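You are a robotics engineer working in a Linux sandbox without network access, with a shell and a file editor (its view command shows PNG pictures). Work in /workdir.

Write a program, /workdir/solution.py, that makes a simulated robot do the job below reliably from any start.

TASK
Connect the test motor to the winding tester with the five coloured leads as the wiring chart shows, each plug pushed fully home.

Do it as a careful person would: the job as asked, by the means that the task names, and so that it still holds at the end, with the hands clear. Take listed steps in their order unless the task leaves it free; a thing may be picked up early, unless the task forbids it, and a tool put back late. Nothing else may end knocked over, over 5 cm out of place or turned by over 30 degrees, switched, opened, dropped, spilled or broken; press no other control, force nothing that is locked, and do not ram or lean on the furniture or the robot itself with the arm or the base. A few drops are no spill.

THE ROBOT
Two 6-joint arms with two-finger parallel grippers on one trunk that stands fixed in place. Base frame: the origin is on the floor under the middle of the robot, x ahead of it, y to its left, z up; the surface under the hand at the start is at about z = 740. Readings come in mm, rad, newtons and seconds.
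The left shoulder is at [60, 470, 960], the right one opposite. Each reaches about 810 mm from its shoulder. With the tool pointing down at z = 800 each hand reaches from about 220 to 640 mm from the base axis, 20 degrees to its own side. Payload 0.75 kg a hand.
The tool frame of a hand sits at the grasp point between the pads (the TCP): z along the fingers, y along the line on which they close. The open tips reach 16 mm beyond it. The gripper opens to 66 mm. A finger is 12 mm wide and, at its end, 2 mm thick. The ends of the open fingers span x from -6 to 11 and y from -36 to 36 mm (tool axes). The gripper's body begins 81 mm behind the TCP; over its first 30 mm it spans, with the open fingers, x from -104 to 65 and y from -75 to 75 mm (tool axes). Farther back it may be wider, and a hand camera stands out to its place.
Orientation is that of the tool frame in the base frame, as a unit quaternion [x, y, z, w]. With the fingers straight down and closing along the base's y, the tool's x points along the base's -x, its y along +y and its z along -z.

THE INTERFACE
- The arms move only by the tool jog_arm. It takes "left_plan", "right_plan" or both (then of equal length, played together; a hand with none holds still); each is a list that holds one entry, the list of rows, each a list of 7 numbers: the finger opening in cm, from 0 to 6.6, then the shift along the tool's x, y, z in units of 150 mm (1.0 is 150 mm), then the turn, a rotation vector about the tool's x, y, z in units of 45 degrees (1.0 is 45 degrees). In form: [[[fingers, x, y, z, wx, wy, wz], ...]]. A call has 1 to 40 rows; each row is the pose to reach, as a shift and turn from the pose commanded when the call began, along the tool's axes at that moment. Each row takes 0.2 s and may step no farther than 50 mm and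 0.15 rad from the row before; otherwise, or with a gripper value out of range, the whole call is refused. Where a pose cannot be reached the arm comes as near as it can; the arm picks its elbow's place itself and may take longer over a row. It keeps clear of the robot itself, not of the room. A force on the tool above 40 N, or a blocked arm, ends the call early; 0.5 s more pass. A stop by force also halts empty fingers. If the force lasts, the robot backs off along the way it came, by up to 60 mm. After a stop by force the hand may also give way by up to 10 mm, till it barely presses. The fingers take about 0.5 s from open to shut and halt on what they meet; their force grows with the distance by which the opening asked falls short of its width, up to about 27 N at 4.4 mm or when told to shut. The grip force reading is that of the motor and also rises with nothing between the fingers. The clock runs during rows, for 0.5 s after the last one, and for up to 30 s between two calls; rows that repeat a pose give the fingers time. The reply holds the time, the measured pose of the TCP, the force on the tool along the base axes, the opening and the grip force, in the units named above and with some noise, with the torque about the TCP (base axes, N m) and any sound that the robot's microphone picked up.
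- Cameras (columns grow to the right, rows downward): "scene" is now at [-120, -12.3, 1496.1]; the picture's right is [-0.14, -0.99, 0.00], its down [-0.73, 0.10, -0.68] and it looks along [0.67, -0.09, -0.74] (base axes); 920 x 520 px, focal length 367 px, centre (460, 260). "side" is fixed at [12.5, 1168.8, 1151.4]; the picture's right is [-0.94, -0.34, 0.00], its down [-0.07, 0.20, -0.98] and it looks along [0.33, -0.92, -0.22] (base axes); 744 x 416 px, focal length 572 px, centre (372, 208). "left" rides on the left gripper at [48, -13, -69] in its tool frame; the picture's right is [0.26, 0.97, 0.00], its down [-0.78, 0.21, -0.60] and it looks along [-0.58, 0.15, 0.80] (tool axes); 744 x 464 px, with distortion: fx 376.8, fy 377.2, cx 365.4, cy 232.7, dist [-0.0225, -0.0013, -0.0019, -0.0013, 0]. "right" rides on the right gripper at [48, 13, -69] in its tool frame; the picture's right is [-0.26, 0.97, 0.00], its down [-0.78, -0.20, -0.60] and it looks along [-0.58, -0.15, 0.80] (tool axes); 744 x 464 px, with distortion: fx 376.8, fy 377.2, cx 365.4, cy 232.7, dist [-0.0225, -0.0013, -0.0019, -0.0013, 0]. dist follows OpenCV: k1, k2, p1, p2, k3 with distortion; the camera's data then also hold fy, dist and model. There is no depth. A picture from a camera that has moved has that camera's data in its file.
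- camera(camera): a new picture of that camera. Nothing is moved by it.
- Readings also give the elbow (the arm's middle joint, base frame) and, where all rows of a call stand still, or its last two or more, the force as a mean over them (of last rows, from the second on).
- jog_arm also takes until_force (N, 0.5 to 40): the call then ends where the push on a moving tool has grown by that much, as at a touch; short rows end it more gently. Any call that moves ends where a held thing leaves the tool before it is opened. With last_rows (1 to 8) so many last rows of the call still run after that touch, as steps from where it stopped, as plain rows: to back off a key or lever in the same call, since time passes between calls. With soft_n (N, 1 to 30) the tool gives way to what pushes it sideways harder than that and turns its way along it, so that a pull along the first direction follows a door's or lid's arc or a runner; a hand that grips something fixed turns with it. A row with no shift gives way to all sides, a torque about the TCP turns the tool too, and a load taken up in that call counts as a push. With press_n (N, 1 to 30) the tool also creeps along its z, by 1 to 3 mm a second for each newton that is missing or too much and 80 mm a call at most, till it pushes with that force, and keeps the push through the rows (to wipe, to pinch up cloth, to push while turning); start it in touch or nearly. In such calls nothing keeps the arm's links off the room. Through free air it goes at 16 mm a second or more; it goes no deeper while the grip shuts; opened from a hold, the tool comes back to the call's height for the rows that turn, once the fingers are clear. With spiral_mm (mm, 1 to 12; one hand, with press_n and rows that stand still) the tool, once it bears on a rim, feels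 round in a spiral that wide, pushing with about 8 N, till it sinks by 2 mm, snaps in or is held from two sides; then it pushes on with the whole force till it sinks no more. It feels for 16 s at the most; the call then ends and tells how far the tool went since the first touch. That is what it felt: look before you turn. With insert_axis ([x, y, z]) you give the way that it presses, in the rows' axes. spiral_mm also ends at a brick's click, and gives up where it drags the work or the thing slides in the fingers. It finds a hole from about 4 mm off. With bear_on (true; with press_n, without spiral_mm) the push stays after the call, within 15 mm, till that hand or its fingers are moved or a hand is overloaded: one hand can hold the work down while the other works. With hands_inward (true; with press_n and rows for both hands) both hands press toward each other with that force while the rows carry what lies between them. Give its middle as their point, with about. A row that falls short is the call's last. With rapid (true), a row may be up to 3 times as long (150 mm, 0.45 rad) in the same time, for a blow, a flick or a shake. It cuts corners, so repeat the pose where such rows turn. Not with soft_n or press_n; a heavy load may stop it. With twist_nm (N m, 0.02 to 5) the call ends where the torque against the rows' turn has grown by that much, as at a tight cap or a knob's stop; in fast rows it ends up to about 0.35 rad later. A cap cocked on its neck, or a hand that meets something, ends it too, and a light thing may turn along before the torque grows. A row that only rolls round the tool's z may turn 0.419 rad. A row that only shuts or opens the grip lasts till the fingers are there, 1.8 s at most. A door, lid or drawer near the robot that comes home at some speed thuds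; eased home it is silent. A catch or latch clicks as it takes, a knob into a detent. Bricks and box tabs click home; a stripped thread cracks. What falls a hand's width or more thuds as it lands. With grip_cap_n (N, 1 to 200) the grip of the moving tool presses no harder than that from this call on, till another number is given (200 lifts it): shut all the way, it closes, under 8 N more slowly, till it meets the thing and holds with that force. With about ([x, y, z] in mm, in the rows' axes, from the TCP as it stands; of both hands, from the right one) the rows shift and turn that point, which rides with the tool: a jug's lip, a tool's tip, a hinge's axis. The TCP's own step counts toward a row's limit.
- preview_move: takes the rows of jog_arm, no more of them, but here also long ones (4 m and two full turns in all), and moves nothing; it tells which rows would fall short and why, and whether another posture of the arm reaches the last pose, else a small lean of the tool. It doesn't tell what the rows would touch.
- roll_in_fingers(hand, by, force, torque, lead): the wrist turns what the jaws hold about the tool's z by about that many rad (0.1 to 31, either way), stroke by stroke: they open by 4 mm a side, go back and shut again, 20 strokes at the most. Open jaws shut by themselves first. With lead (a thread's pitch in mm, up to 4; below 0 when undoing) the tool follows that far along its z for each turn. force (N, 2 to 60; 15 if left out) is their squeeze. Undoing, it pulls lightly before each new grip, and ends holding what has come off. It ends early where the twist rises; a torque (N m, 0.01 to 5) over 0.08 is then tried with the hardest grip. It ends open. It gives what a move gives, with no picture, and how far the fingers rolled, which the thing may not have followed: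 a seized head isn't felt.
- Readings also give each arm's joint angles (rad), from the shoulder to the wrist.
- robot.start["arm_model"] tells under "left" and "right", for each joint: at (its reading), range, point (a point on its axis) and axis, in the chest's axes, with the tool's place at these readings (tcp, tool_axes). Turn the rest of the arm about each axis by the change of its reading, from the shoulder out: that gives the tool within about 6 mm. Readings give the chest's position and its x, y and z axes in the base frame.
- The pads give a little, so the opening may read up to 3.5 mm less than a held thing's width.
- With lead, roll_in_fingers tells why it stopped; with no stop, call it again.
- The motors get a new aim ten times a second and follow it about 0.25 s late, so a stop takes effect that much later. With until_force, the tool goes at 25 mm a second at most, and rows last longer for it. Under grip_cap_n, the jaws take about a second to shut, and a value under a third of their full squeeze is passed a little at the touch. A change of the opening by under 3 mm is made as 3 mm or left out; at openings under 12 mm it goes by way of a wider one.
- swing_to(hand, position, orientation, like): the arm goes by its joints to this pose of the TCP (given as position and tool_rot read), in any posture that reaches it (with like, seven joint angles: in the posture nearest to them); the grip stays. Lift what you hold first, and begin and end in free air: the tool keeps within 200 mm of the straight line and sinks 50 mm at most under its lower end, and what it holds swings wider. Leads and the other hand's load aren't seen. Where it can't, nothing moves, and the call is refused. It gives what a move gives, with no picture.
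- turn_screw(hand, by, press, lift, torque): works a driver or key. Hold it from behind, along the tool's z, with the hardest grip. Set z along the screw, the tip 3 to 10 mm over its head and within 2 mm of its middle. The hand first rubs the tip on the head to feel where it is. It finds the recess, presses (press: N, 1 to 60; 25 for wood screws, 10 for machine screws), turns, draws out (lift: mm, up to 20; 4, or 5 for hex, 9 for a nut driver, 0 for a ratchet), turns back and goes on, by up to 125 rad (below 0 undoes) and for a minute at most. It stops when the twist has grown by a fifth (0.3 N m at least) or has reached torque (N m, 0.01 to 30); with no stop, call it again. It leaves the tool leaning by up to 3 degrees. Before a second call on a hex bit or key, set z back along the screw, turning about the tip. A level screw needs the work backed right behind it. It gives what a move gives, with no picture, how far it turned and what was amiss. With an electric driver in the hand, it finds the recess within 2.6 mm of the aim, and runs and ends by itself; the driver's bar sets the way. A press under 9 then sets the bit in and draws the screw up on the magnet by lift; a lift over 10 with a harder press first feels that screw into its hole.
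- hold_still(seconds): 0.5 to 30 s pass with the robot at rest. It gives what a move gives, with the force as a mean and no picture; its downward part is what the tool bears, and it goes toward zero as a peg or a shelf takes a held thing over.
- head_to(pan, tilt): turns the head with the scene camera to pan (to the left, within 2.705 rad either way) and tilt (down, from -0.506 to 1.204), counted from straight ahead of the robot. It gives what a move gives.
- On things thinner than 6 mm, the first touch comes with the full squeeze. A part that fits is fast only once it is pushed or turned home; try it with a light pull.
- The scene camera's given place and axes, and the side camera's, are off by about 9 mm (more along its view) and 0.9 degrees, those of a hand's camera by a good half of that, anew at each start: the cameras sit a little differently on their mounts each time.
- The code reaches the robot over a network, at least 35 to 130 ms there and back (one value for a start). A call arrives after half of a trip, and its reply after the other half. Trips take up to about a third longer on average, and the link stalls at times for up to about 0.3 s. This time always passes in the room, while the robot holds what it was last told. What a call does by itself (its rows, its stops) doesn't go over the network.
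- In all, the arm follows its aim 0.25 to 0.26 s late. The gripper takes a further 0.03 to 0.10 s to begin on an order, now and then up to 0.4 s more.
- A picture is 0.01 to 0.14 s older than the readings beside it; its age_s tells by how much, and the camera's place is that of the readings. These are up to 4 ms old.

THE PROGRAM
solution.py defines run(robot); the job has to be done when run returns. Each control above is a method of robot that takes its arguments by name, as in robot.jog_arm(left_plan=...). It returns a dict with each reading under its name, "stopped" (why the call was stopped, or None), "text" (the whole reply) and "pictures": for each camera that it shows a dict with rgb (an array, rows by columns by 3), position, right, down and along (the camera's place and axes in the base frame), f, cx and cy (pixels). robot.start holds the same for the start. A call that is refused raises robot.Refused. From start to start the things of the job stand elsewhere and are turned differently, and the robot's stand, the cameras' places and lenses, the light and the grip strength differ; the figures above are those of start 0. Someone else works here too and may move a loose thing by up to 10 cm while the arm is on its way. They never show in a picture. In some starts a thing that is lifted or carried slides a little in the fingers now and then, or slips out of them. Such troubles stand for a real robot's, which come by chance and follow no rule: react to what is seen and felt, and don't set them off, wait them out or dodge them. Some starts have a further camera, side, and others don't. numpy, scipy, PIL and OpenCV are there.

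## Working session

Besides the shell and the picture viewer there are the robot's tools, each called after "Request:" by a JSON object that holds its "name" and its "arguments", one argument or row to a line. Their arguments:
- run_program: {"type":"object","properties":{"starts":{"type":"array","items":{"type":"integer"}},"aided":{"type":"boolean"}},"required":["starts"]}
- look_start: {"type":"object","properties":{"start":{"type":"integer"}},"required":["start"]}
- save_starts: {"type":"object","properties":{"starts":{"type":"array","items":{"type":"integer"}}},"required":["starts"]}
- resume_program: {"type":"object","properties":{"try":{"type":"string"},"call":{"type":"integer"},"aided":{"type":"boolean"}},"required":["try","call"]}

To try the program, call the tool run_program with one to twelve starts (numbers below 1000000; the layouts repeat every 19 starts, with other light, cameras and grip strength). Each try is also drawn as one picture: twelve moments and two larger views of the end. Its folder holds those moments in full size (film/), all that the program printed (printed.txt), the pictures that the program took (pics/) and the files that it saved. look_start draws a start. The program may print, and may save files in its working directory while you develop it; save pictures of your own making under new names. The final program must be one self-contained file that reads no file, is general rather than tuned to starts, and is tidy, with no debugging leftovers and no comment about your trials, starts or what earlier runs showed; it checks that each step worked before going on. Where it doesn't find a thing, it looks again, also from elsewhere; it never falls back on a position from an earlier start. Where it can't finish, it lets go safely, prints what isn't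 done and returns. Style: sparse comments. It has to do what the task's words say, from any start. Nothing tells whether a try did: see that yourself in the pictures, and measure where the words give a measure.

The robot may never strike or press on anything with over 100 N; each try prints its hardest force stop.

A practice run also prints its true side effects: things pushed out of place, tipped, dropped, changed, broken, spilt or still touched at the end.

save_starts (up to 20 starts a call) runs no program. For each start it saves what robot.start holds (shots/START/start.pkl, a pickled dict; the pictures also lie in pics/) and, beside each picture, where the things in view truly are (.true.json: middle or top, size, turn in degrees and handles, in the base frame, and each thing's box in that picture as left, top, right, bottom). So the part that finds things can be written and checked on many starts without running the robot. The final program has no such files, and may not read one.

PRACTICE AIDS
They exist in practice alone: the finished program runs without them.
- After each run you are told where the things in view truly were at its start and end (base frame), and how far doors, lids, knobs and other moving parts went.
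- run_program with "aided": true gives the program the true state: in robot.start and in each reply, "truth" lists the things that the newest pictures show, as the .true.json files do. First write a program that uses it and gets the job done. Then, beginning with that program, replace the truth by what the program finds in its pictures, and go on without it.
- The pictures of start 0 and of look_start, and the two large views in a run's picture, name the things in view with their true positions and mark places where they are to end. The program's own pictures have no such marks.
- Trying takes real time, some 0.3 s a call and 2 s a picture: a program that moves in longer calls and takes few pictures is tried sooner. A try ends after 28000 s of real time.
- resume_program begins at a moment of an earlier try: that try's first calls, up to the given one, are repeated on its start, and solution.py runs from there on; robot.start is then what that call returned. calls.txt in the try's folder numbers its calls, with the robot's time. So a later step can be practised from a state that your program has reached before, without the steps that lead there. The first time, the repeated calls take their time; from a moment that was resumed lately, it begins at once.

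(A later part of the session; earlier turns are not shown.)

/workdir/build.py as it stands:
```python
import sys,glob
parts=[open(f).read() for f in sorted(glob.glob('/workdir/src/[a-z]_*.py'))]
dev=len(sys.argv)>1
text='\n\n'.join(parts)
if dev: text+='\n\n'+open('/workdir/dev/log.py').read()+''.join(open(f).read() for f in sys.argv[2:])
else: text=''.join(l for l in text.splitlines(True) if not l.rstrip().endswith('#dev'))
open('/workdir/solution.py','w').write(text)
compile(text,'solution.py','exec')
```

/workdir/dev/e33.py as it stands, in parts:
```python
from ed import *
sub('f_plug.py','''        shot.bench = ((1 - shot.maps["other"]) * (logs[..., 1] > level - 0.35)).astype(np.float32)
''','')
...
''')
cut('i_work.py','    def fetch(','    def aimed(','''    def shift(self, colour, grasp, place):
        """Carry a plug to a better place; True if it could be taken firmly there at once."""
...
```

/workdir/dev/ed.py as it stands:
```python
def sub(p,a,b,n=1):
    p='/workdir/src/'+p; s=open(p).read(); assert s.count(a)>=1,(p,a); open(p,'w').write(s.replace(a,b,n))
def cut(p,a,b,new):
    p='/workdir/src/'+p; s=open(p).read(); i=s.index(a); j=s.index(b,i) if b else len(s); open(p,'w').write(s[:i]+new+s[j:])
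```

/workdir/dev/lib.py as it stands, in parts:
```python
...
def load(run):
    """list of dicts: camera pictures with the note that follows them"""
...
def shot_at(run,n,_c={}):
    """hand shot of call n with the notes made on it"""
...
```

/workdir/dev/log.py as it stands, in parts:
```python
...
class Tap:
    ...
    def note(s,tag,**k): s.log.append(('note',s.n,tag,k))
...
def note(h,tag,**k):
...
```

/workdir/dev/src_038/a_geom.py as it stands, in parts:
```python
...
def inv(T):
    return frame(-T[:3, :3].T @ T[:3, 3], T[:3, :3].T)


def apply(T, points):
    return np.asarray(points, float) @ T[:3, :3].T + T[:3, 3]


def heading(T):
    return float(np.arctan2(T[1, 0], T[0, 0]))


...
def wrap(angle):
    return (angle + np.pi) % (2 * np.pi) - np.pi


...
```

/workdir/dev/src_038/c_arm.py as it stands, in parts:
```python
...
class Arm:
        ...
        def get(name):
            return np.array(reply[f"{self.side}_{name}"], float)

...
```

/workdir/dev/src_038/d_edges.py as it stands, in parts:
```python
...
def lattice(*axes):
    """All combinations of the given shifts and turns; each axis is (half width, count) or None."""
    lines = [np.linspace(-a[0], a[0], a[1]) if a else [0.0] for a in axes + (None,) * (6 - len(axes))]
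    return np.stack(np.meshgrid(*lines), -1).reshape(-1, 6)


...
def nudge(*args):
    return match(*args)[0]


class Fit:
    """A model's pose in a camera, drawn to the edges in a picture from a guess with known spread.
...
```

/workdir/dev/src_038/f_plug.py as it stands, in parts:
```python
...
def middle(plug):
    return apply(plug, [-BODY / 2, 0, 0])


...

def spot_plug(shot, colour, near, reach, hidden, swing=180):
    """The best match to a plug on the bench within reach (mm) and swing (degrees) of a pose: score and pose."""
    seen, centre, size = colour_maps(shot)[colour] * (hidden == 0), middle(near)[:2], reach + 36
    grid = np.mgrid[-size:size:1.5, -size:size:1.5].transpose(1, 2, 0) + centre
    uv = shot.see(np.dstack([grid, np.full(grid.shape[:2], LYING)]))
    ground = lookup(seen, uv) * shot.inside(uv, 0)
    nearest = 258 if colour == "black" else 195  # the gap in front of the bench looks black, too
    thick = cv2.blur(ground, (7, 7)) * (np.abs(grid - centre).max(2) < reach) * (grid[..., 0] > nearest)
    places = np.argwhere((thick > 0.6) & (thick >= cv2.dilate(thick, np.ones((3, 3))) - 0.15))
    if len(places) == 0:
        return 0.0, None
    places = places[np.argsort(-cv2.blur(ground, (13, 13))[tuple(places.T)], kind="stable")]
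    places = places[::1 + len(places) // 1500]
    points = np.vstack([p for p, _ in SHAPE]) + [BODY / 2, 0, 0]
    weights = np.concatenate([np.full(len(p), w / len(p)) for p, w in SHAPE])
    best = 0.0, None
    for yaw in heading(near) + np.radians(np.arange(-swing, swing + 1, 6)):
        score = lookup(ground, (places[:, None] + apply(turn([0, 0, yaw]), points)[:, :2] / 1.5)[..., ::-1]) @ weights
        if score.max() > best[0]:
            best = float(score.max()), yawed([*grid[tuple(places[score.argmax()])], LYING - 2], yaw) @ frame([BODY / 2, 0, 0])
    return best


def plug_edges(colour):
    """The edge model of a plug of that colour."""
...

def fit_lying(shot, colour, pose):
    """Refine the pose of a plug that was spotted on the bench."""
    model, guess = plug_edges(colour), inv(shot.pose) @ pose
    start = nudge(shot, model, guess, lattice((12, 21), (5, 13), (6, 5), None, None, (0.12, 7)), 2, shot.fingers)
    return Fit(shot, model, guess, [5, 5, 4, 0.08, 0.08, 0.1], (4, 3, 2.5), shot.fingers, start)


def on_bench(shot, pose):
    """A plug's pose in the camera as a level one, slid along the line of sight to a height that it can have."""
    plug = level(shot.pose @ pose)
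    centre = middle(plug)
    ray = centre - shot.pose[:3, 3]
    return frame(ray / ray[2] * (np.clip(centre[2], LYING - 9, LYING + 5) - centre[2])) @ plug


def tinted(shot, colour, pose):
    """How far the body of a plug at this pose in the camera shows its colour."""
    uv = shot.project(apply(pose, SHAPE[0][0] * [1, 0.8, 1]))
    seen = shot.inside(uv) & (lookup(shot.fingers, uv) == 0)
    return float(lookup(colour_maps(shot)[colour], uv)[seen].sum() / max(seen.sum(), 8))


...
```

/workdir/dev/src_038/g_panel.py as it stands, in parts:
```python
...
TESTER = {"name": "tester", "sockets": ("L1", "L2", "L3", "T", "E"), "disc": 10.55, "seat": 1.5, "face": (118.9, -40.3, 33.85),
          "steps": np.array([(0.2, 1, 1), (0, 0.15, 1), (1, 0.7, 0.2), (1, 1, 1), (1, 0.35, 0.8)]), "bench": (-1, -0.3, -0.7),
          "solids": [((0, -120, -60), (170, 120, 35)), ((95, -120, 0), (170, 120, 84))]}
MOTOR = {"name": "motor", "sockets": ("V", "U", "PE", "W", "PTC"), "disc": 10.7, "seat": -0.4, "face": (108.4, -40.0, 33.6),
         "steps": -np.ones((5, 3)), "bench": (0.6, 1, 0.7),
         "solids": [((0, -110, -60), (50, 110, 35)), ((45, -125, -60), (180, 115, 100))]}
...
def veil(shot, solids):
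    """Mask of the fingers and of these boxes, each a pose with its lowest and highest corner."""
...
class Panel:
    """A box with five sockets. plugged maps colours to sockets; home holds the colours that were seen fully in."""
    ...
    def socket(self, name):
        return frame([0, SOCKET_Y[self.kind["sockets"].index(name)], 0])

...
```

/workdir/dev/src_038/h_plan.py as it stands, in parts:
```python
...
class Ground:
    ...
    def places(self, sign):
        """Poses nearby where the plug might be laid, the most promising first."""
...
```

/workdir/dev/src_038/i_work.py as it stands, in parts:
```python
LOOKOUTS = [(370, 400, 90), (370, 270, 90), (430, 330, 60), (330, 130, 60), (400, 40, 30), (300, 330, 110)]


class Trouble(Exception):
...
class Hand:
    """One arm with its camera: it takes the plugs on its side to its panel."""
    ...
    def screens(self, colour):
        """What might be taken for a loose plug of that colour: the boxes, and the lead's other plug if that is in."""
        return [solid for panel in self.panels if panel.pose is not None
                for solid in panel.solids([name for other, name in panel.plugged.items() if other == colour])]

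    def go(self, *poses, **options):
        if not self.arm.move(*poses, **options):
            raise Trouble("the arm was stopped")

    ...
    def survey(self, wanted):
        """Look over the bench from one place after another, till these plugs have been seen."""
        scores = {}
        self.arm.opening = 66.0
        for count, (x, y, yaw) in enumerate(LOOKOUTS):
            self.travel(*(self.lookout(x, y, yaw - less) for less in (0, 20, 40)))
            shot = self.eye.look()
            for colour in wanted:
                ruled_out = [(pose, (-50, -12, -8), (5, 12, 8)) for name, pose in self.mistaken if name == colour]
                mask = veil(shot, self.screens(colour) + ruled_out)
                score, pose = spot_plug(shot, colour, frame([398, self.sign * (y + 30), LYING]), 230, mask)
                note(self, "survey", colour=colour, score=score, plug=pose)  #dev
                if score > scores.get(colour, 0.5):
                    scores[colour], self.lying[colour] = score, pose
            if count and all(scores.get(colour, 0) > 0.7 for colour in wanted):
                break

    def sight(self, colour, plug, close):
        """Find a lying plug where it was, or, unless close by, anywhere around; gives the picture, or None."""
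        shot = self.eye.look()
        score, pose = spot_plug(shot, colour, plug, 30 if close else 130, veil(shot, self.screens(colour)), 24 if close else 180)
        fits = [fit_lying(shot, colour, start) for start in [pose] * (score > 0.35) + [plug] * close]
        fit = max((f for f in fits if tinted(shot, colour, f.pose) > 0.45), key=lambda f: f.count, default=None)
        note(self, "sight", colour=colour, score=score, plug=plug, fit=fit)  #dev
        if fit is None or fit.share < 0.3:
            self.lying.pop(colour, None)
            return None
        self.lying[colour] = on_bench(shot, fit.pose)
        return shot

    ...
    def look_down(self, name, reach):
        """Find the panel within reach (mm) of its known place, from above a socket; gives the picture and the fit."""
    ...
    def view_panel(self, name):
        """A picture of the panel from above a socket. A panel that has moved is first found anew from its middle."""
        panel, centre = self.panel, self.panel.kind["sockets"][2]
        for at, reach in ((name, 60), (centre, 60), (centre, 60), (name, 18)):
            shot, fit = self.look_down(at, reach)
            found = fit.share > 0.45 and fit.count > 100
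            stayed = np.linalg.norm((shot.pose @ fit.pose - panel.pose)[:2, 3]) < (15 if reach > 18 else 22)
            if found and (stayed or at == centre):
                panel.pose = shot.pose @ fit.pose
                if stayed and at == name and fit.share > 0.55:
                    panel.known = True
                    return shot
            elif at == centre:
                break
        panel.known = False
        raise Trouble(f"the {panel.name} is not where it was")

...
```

View /workdir/view/a.png

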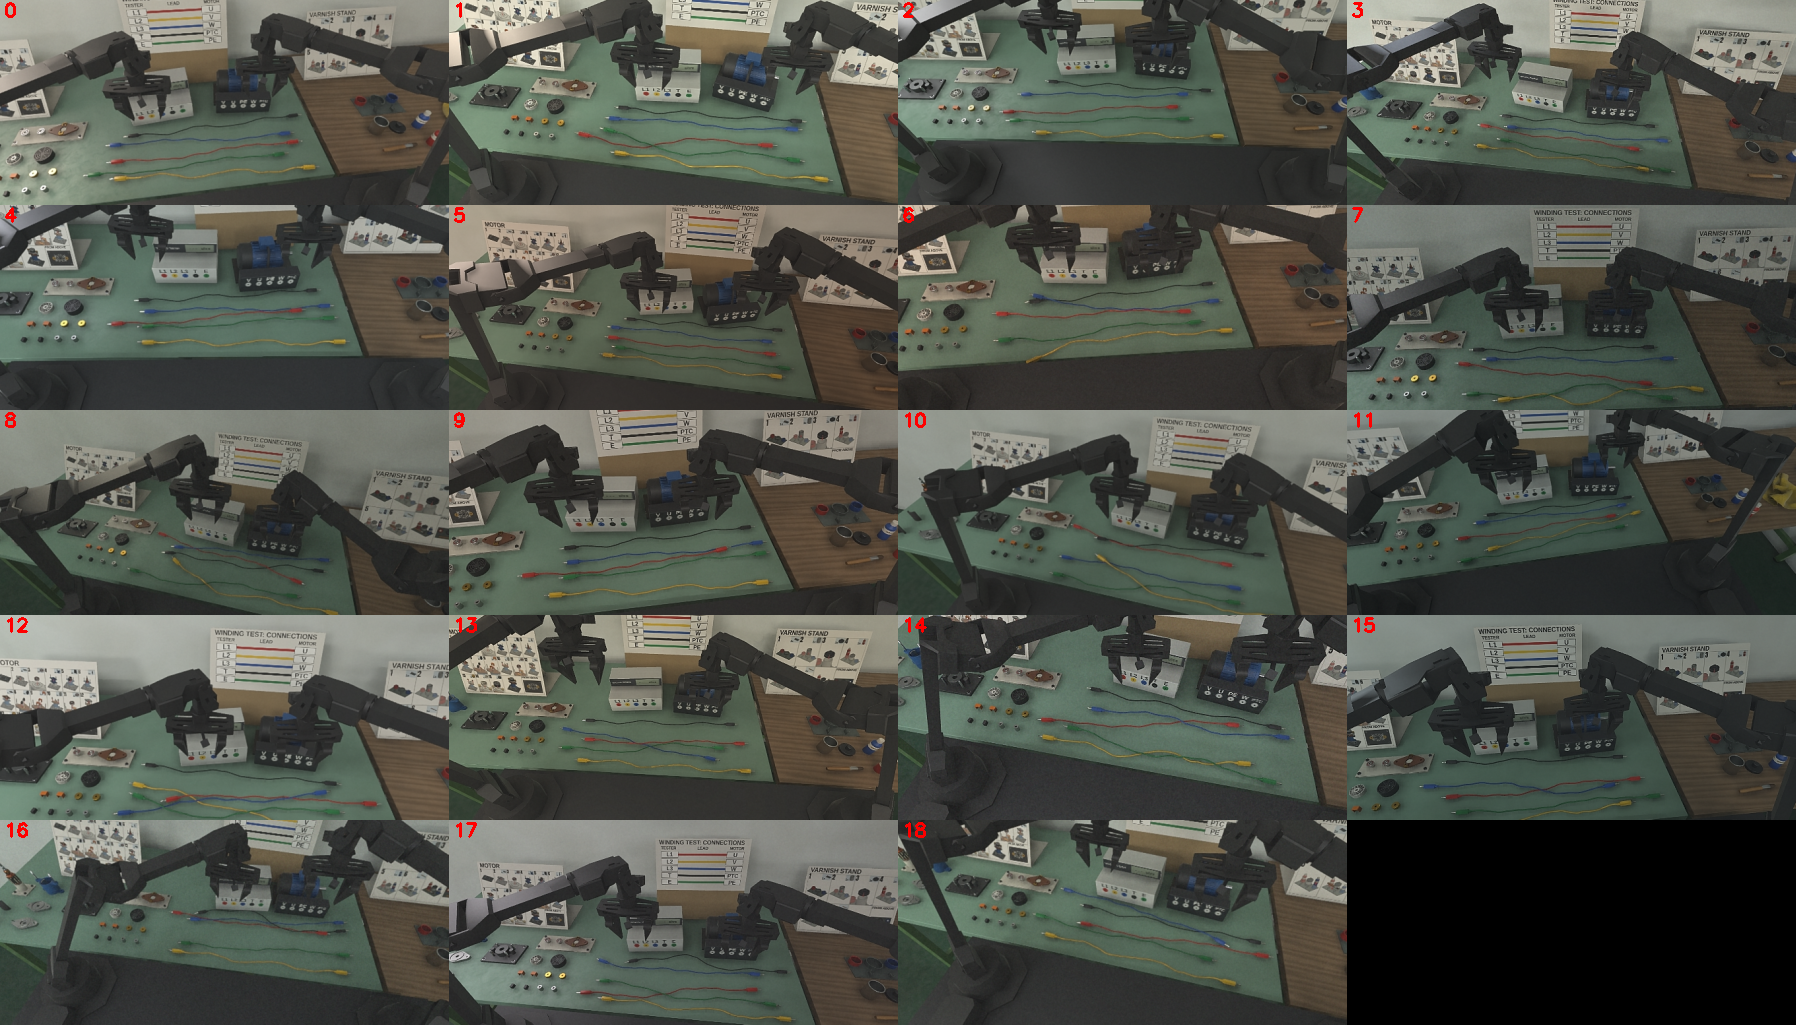

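```bash
cd /workdir/dev; cp -r ../src src_041; python - <<'E'
from ed import *
sub('f_plug.py','''def spot_plug(shot, colour, near, reach, hidden, swing=180):
    """The best match to a plug on the bench within reach (mm) and swing (degrees) of a pose: score and pose."""''',
'''def spot_plug(shot, colour, near, reach, hidden, allowed, swing=180):
    """The best match to a plug at an allowed place within reach (mm) and swing (degrees) of a pose: score and pose."""''')
sub('f_plug.py','''    nearest = 258 if colour == "black" else 195  # the gap in front of the bench looks black, too
    thick = cv2.blur(ground, (7, 7)) * (np.abs(grid - centre).max(2) < reach) * (grid[..., 0] > nearest)
''','''    thick = cv2.blur(ground, (7, 7)) * (np.abs(grid - centre).max(2) < reach) * allowed(colour, grid)
''')
cut('f_plug.py','def fit_lying','def on_bench','''def fit_lying(shot, colour, pose):
    """Fits of a plug that was spotted on the bench: from the best edges nearby, and from the spot itself."""
    model, guess = plug_edges(colour), inv(shot.pose) @ pose
    nearby = nudge(shot, model, guess, lattice((12, 21), (5, 13), (6, 5), None, None, (0.12, 7)), 2, shot.fingers)
    return [Fit(shot, model, guess, [5, 5, 4, 0.08, 0.08, 0.1], (4, 3, 2.5), shot.fingers, start) for start in (nearby, guess)]


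''')
sub('i_work.py','''    def go(self, *poses''','''    def may_lie(self, colour, places):
        """Which of these places a loose plug can be at: on the bench, in reach, and within its lead's length of the other end."""
        nearest = 258 if colour == "black" else 195  # the gap in front of the bench looks black, too
        allowed = (places[..., 0] > nearest) & (np.linalg.norm(places, axis=-1) < 750)
        allowed &= self.sign * (places[..., 1] - self.panel.pose[1, 3]) < 450
        for panel in self.panels:
            if colour in panel.plugged:
                allowed &= np.linalg.norm(places - (panel.pose @ panel.socket(panel.plugged[colour]))[:2, 3], axis=-1) < LEAD
        return allowed

    def go(self, *poses''')
sub('i_work.py','''(300, 330, 110)]
''','''(300, 330, 110)]
LEAD = 700.0
''')
sub('i_work.py','230, mask)','230, mask, self.may_lie)')
cut('i_work.py','''        score, pose = spot_plug(shot, colour, plug, 30 if close''','''            self.lying.pop(colour, None)
            return None''','''        reach, swing = (30, 24) if close else (130, 180)
        score, pose = spot_plug(shot, colour, plug, reach, veil(shot, self.screens(colour)), self.may_lie, swing)
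        starts = [pose] * (score > (0.35 if close else 0.5)) + [plug] * close
        fits = [(fit, tinted(shot, colour, fit.pose)) for start in starts for fit in fit_lying(shot, colour, start)]
        fit, tint = max(fits, key=lambda pair: pair[0].count * pair[1] * (pair[1] > 0.45), default=(None, 0))
        note(self, "sight", colour=colour, score=score, plug=plug, fit=fit)  #dev
        if tint <= 0.45 or fit.share < (0.2 if score > 0.7 else 0.3):
''')
cut('i_work.py','''        for at, reach in ((name, 60), (centre, 60)''','''        panel.known = False''','''        for at, reach in ((name, 60), (centre, 60), (centre, 60), (name, 18), (centre, 18)):
            shot, fit = self.look_down(at, reach)
            found = fit.share > 0.45 and fit.count > 100
            stayed = np.linalg.norm((shot.pose @ fit.pose - panel.pose)[:2, 3]) < (15 if reach > 18 else 22)
            if found and (stayed or at == centre):
                panel.pose = shot.pose @ fit.pose
                if stayed and (at == name or reach == 18) and fit.share > 0.55:
                    panel.known = True
                    return shot
            elif at == centre:
                break
''')
E
grep -n "fit_lying\|spot_plug" ../src/*; sed -n '/def sight/,/def inspect/p' ../src/i_work.py
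```

```text
../src/f_plug.py:48:def spot_plug(shot, colour, near, reach, hidden, allowed, swing=180):
../src/f_plug.py:107:def fit_lying(shot, colour, pose):
../src/i_work.py:71:                score, pose = spot_plug(shot, colour, frame([398, self.sign * (y + 30), LYING]), 230, mask, self.may_lie)
../src/i_work.py:82:        score, pose = spot_plug(shot, colour, plug, reach, veil(shot, self.screens(colour)), self.may_lie, swing)
../src/i_work.py:84:        fits = [(fit, tinted(shot, colour, fit.pose)) for start in starts for fit in fit_lying(shot, colour, start)]
    def sight(self, colour, plug, close):
        """Find a lying plug where it was, or, unless close by, anywhere around; gives the picture, or None."""
        shot = self.eye.look()
        reach, swing = (30, 24) if close else (130, 180)
        score, pose = spot_plug(shot, colour, plug, reach, veil(shot, self.screens(colour)), self.may_lie, swing)
        starts = [pose] * (score > (0.35 if close else 0.5)) + [plug] * close
        fits = [(fit, tinted(shot, colour, fit.pose)) for start in starts for fit in fit_lying(shot, colour, start)]
        fit, tint = max(fits, key=lambda pair: pair[0].count * pair[1] * (pair[1] > 0.45), default=(None, 0))
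        note(self, "sight", colour=colour, score=score, plug=plug, fit=fit)  #dev
        if tint <= 0.45 or fit.share < (0.2 if score > 0.7 else 0.3):
            self.lying.pop(colour, None)
            return None
        self.lying[colour] = on_bench(shot, fit.pose)
        return shot

    def inspect(self, colour):
```

```bash
cd /workdir/dev; cat lib.py; cat bk2.py | head -30; cat log.py; python - <<'E'
import pickle
I=pickle.load(open('sights.pkl','rb')); print(len(I), {k:(v if not hasattr(v,'shape') else v.shape) for k,v in I[0].items()})
E
```

```text
import sys,glob
sys.path.insert(0,'/workdir/dev')
from tools import *
from am import ARM_MODEL
def note(*a,**k): pass
for f in sorted(glob.glob('/workdir/src/[a-z]_*.py')): exec(open(f).read())
def rz(a): return Rot.from_rotvec([0,0,a]).as_matrix()
def ry(a): return Rot.from_rotvec([0,a,0]).as_matrix()
def rx(a): return Rot.from_rotvec([a,0,0]).as_matrix()
def flip(h,p,r=0):
    h,p,r=np.radians([h,p,r]); return rz(h)@rx(r)@ry(-p)@np.diag([1.,-1,-1])
KIN={s:Kinematics(ARM_MODEL[s],frame([0,0,960])) for s in('left','right')}
def start(n): return pickle.load(open(f'/workdir/shots/{n}/start.pkl','rb'))
def truths(n):
    out={}
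    for f in glob.glob(f'/workdir/shots/{n}/pics/*.true.json'):
        d=json.load(open(f)); d=d if isinstance(d,list) else d.get('things',d)
        for t in d:
            c=t.get('centre'); 
            if c is not None: out[(t['name'],tuple(np.round(c,-1)))]=t
    return list(out.values())
def load(run):
    """list of dicts: camera pictures with the note that follows them"""
    st,L=pickle.load(open(f'/workdir/runs/{run}/log.pkl','rb'))
    files=[f for f in sorted(glob.glob(f'/workdir/runs/{run}/pics/*.png'),key=lambda f:int(f.split('/')[-1].split('_')[0])) if not f.split('/')[-1].startswith('000_')]
    out=[]; last=st
    for k,e in enumerate(L):
        if e[0]=='camera':
            cam=e[2]['camera']; d=dict(e[4][cam]); f=files[len(out)]; assert f.endswith(cam+'.png'),(f,cam)
            d.update(file=f,cam=cam,truth=e[3].get('truth'),reading=last,n=e[1])
            if k+1<len(L) and L[k+1][0]=='note': d.update(tag=L[k+1][2],**L[k+1][3])
            out.append(d)
        elif e[0]!='note': last=e[3]
    return st,L,out
def rgb(d): return cv2.imread(d['file'])[...,::-1]
def shot_of(d): return Shot(dict(d,rgb=rgb(d)))
class FakeArm:
    def __init__(s,side): s.side=side; s.sign=1 if side=='left' else -1
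def hand_shots(run):
    st,L,P=load(run); eyes={s:Eye(FakeArm(s)) for s in('left','right')}
    for p in P:
        if p['cam'] in eyes:
            e=eyes[p['cam']]; r=p['reading']; c=p['cam']
            e.arm.pose=p.get('pose',frame(r[c+'_position'],Rot.from_quat(r[c+'_tool_rot']).as_matrix())); e.arm.gap=r[c+'_finger_gap']
            yield p,e,e.adopt(dict(p,rgb=rgb(p)))
def runs_of(*pre): return sorted([f.split('/')[-1] for q in pre for f in glob.glob(f'/workdir/runs/{q}_start*')],key=lambda s:int(s.split('start')[1]))
def bgr(shot,g=0.7): return np.ascontiguousarray((255*(np.clip(shot.image[...,::-1],0,255)/255)**g).astype(np.uint8))
def draw_fit(im,shot,fit,s=1,o=(0,0)):
    uv=shot.project(apply(fit.pose,fit.points))
    for p,g in zip(uv,fit.good):
        cv2.circle(im,tuple(np.round(((p-o+.5)*s-.5)*16).astype(int)),14,(0,255,255) if g else (0,0,255),-1,cv2.LINE_AA,4)
    return im
def zoom(shot,c,w,h,s,fit=None,g=0.7):
    x=int(np.clip(c[0]-w//2,0,shot.width-w)); y=int(np.clip(c[1]-h//2,0,shot.height-h))
    im=cv2.resize(bgr(shot,g)[y:y+h,x:x+w],None,fx=s,fy=s,interpolation=cv2.INTER_CUBIC)
    for f in (fit if isinstance(fit,list) else [fit]):
        if f is not None and hasattr(f,'points'): draw_fit(im,shot,f,s,(x,y))
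    return im

def shot_at(run,n,_c={}):
    """hand shot of call n with the notes made on it"""
    if run not in _c: _c[run]=pickle.load(open(f'/workdir/runs/{run}/log.pkl','rb'))
    st,L=_c[run]
    cams=[e for e in L if e[0]=='camera']; k=[e[1] for e in cams].index(n); cam=cams[k][2]['camera']
    files=[f for f in sorted(glob.glob(f'/workdir/runs/{run}/pics/*.png'),key=lambda f:int(f.split('/')[-1].split('_')[0])) if not f.split('/')[-1].startswith('000_')]
    files=files[-len(cams):]
    d=dict(cams[k][4][cam],rgb=cv2.imread(files[k])[...,::-1]); N={e[2]:e[3] for e in L if e[0]=='note' and e[1]==n}; N['truth']=cams[k][3].get('truth')
    if cam=='scene' or len(N)<2: return Shot(d),N
    s=[v for t,v in N.items() if t!='truth'][0]; e=Eye(FakeArm(cam)); e.arm.pose,e.arm.gap,e.mount,e.share=s['pose'],s['gap'],s['mount'],1
    return e.adopt(d),N
def overlay(sh,N,kind=None):
    im=bgr(sh,.8)
    for tag,v in N.items():
        if tag!='truth' and v.get('fit'):
            Pn=Panel(TESTER if v['side']=='left' else MOTOR); Pn.plugged=v['home']; m=plug_edges(v['colour']) if tag in('sight','feel','check') else Pn.edges
            P=m(inv(v['fit']['pose'])[:3,3])[0]
            for p in sh.project(apply(v['fit']['pose'],P)): cv2.circle(im,tuple(np.round(p*16).astype(int)),10,(0,255,255),-1,cv2.LINE_AA,4)
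    return im
from lib import *
D=pickle.load(open('/tmp/bk.pkl','rb'))
def shot(d):
    s=Shot.__new__(Shot); s.image=d['image'].astype(np.float32); s.height,s.width=s.image.shape[:2]
    for k in('focal','centre','dist','pose','fingers'): setattr(s,k,d[k])
    s.maps={'black':d['black'].astype(np.float32)/255}; return s
def pin(f):
    if not hasattr(f,'points'): return 0
    k=f.points[:,0]>1; return f.good[k].mean() if k.any() else np.nan
def variant(sh,p,want,multi):
    STEPS['black']=want
    model,guess=plug_edges('black'),inv(sh.pose)@p
    starts=[nudge(sh,model,guess,lattice((12,21),(5,13),(6,5),None,None,(0.12,7)),2,sh.fingers)]
    if multi: starts.append(nudge(sh,model,guess,lattice((3,7),(1,3),(6,5),None,None,(0.08,5)),2,sh.fingers))
    return max((Fit(sh,model,guess,[5,5,4,0.08,0.08,0.1],(4,3,2.5),sh.fingers,s) for s in starts),key=lambda f:f.count)
if __name__=='__main__':
  for want,multi in eval(sys.argv[1]):
    R=[]
    for d in D:
        sh=shot(d); f=variant(sh,d['p'],want,multi); P=on_bench(sh,f.pose); off=apply(inv(d['p']),middle(P))+[18,0,0]
        R.append((f.share,pin(f),tinted(sh,'black',f.pose),abs(off[1]),d['close']))
    R=np.array(R)
    print(want,multi,'share',np.percentile(R[:,0],[1,5,10,25,50]).round(2).tolist(),'pin<.4: %d'%(R[:,1]<0.4).sum(),'tint<.8: %d'%(R[:,2]<.8).sum(),'side>2.5: %d'%(R[:,3]>2.5).sum(),'last',R[-14:,0].round(2).tolist(),flush=True)
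import pickle, time
def say(*a):
    with open('notes.txt','a') as f: print(*a,file=f)
np.set_printoptions(precision=1, suppress=True, linewidth=200)
class Tap:
    def __init__(s,robot): s.r=robot; s.start=robot.start; s.Refused=robot.Refused; s.log=[]; s.n=0; s.truth=None; s.heard=None; s.hands=[]
    def __getattr__(s,name):
        f=getattr(s.r,name)
        def g(**k):
            o=f(**k); s.n+=1
            if 'truth' in o and name=='camera': s.truth=o['truth']
            if o.get('heard') or o.get('stopped'): say(s.n,'   !!',o.get('heard'),o.get('stopped'))
            if 'out of reach' in o.get('text',''): say(s.n,'   !!','short',None)
            s.log.append((name,s.n,k,{a:b for a,b in o.items() if a not in('pictures','text')},{c:{a:b for a,b in p.items() if a!='rgb'} for c,p in o.get('pictures',{}).items()}))
            return o
        return g
    def note(s,tag,**k): s.log.append(('note',s.n,tag,k))
    def save(s): pickle.dump(({a:b for a,b in s.start.items() if a!='pictures'},s.log),open('log.pkl','wb'))
def state(h):
    A=h.arm
    return dict(side=A.side,q=A.q,aim=A.aim,pose=A.pose,gap=A.gap,opening=A.opening,sag=A.sag.copy(),band=A.band.copy(),mount=h.eye.mount,held=h.held,lying=dict(h.lying),ppose=h.panel.pose,home=dict(h.panel.plugged))
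def note(h,tag,**k):
    R=h.arm.robot; out=[]
    for a,b in list(k.items()):
        if isinstance(b,Fit): k[a]=dict(pose=b.pose,share=b.share,count=b.count); out.append('%.2f/%d'%(b.share,b.count))
        elif isinstance(b,np.ndarray) and b.shape==(4,4):
            if a not in('guess','panel') or tag=='view': out.append('%s %s %.0f'%(a,b[:3,3].round(),np.degrees(heading(b))))
        elif isinstance(b,float): out.append('%s %.2f'%(a,b))
        else: out.append(str(np.round(b,1)) if isinstance(b,(list,np.ndarray)) else str(b))
    if tag=='feel' and k['fit']:
        H=FIRM.pose@h.eye.mount@k['fit']['pose']; d=untwist(H); out.append('%s %s gap %.1f'%(d[:3],np.degrees(d[3:]).round(),h.arm.gap))
    if tag in('down','press'): out.append('F %s'%h.arm.force.round())
    say(R.n,h.arm.side[0],tag,*out)
    R.note(tag,**{**state(h),**k},all=[state(x) for x in R.hands])
def pick(jobs): return jobs
TAPS=[]
_init=Tap.__init__
def _i(s,r): _init(s,r); TAPS.append(s)
Tap.__init__=_i
_run=run
def run(robot):
    try: _run(robot)
    finally: TAPS[-1].save()
3395 {'run': '032_start32', 'n': 24, 'colour': 'black', 'plug': (4, 4), 'score': 0.8303854491364855, 'share': 0.7172413793103448, 'close': (), 'z': ()}
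```

```bash
cd /workdir/dev; cat > q1.py <<'E'
from lib import *
import random,time
I=[i for i in pickle.load(open('sights.pkl','rb')) if i['run'][:3] in('035','037','038')]
random.seed(int(sys.argv[1])); random.shuffle(I); I=sorted(I[:170],key=lambda i:i['run'])
R=[]
for i in I:
    try: sh,N=shot_at(i['run'],i['n'])
    except Exception as e: continue
    v=N['sight']; c=i['colour']; close=bool(i['close'])
    if not v.get('fit'): continue
    h=Hand.__new__(Hand); h.sign=1 if v['side']=='left' else -1; h.lying={}
    h.panels=[]
    for k,a in zip((TESTER,MOTOR),v['all']):
        p=Panel(k); p.pose=a['ppose']; p.plugged=a['home']; h.panels.append(p)
    h.panel=h.panels[h.sign<0]
    class E_: look=staticmethod(lambda:sh)
    h.eye=E_
    t=time.process_time(); r=h.sight(c,v['plug'],close); t=time.process_time()-t
    old=on_bench(sh,v['fit']['pose'])
    if r is None: print('none',i['run'],i['n'],c,close,round(i['score'],2),round(i['share'],2)); continue
    d=apply(inv(old),middle(h.lying[c]))+[18,0,0]; yaw=np.degrees(wrap(heading(old)-heading(h.lying[c])))
    R.append([*np.abs(d),abs(yaw),t])
    if np.linalg.norm(d[:2])>2.5: print(i['run'],i['n'],c,close,round(i['score'],2),round(i['share'],2),d.round(1),round(yaw))
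print(np.percentile(R,[50,90,99],axis=0).round(2))
E
(python q1.py 1 > /tmp/q1a.txt 2>&1 &) ; python q1.py 2 > /tmp/q1b.txt 2>&1; sleep 8; cat /tmp/q1a.txt /tmp/q1b.txt
```

```text
none 035_start67 372 black False 0.4 0.45
[[0.   0.   0.   0.   0.2 ]
 [0.02 0.01 0.07 0.01 0.28]
 [0.17 0.14 0.92 0.32 0.3 ]]
[[0.   0.   0.   0.   0.19]
 [0.03 0.02 0.18 0.03 0.28]
 [0.5  0.18 1.51 0.34 0.3 ]]
```

```bash
cd /workdir; python build.py dev
```

```text
(no output)
```

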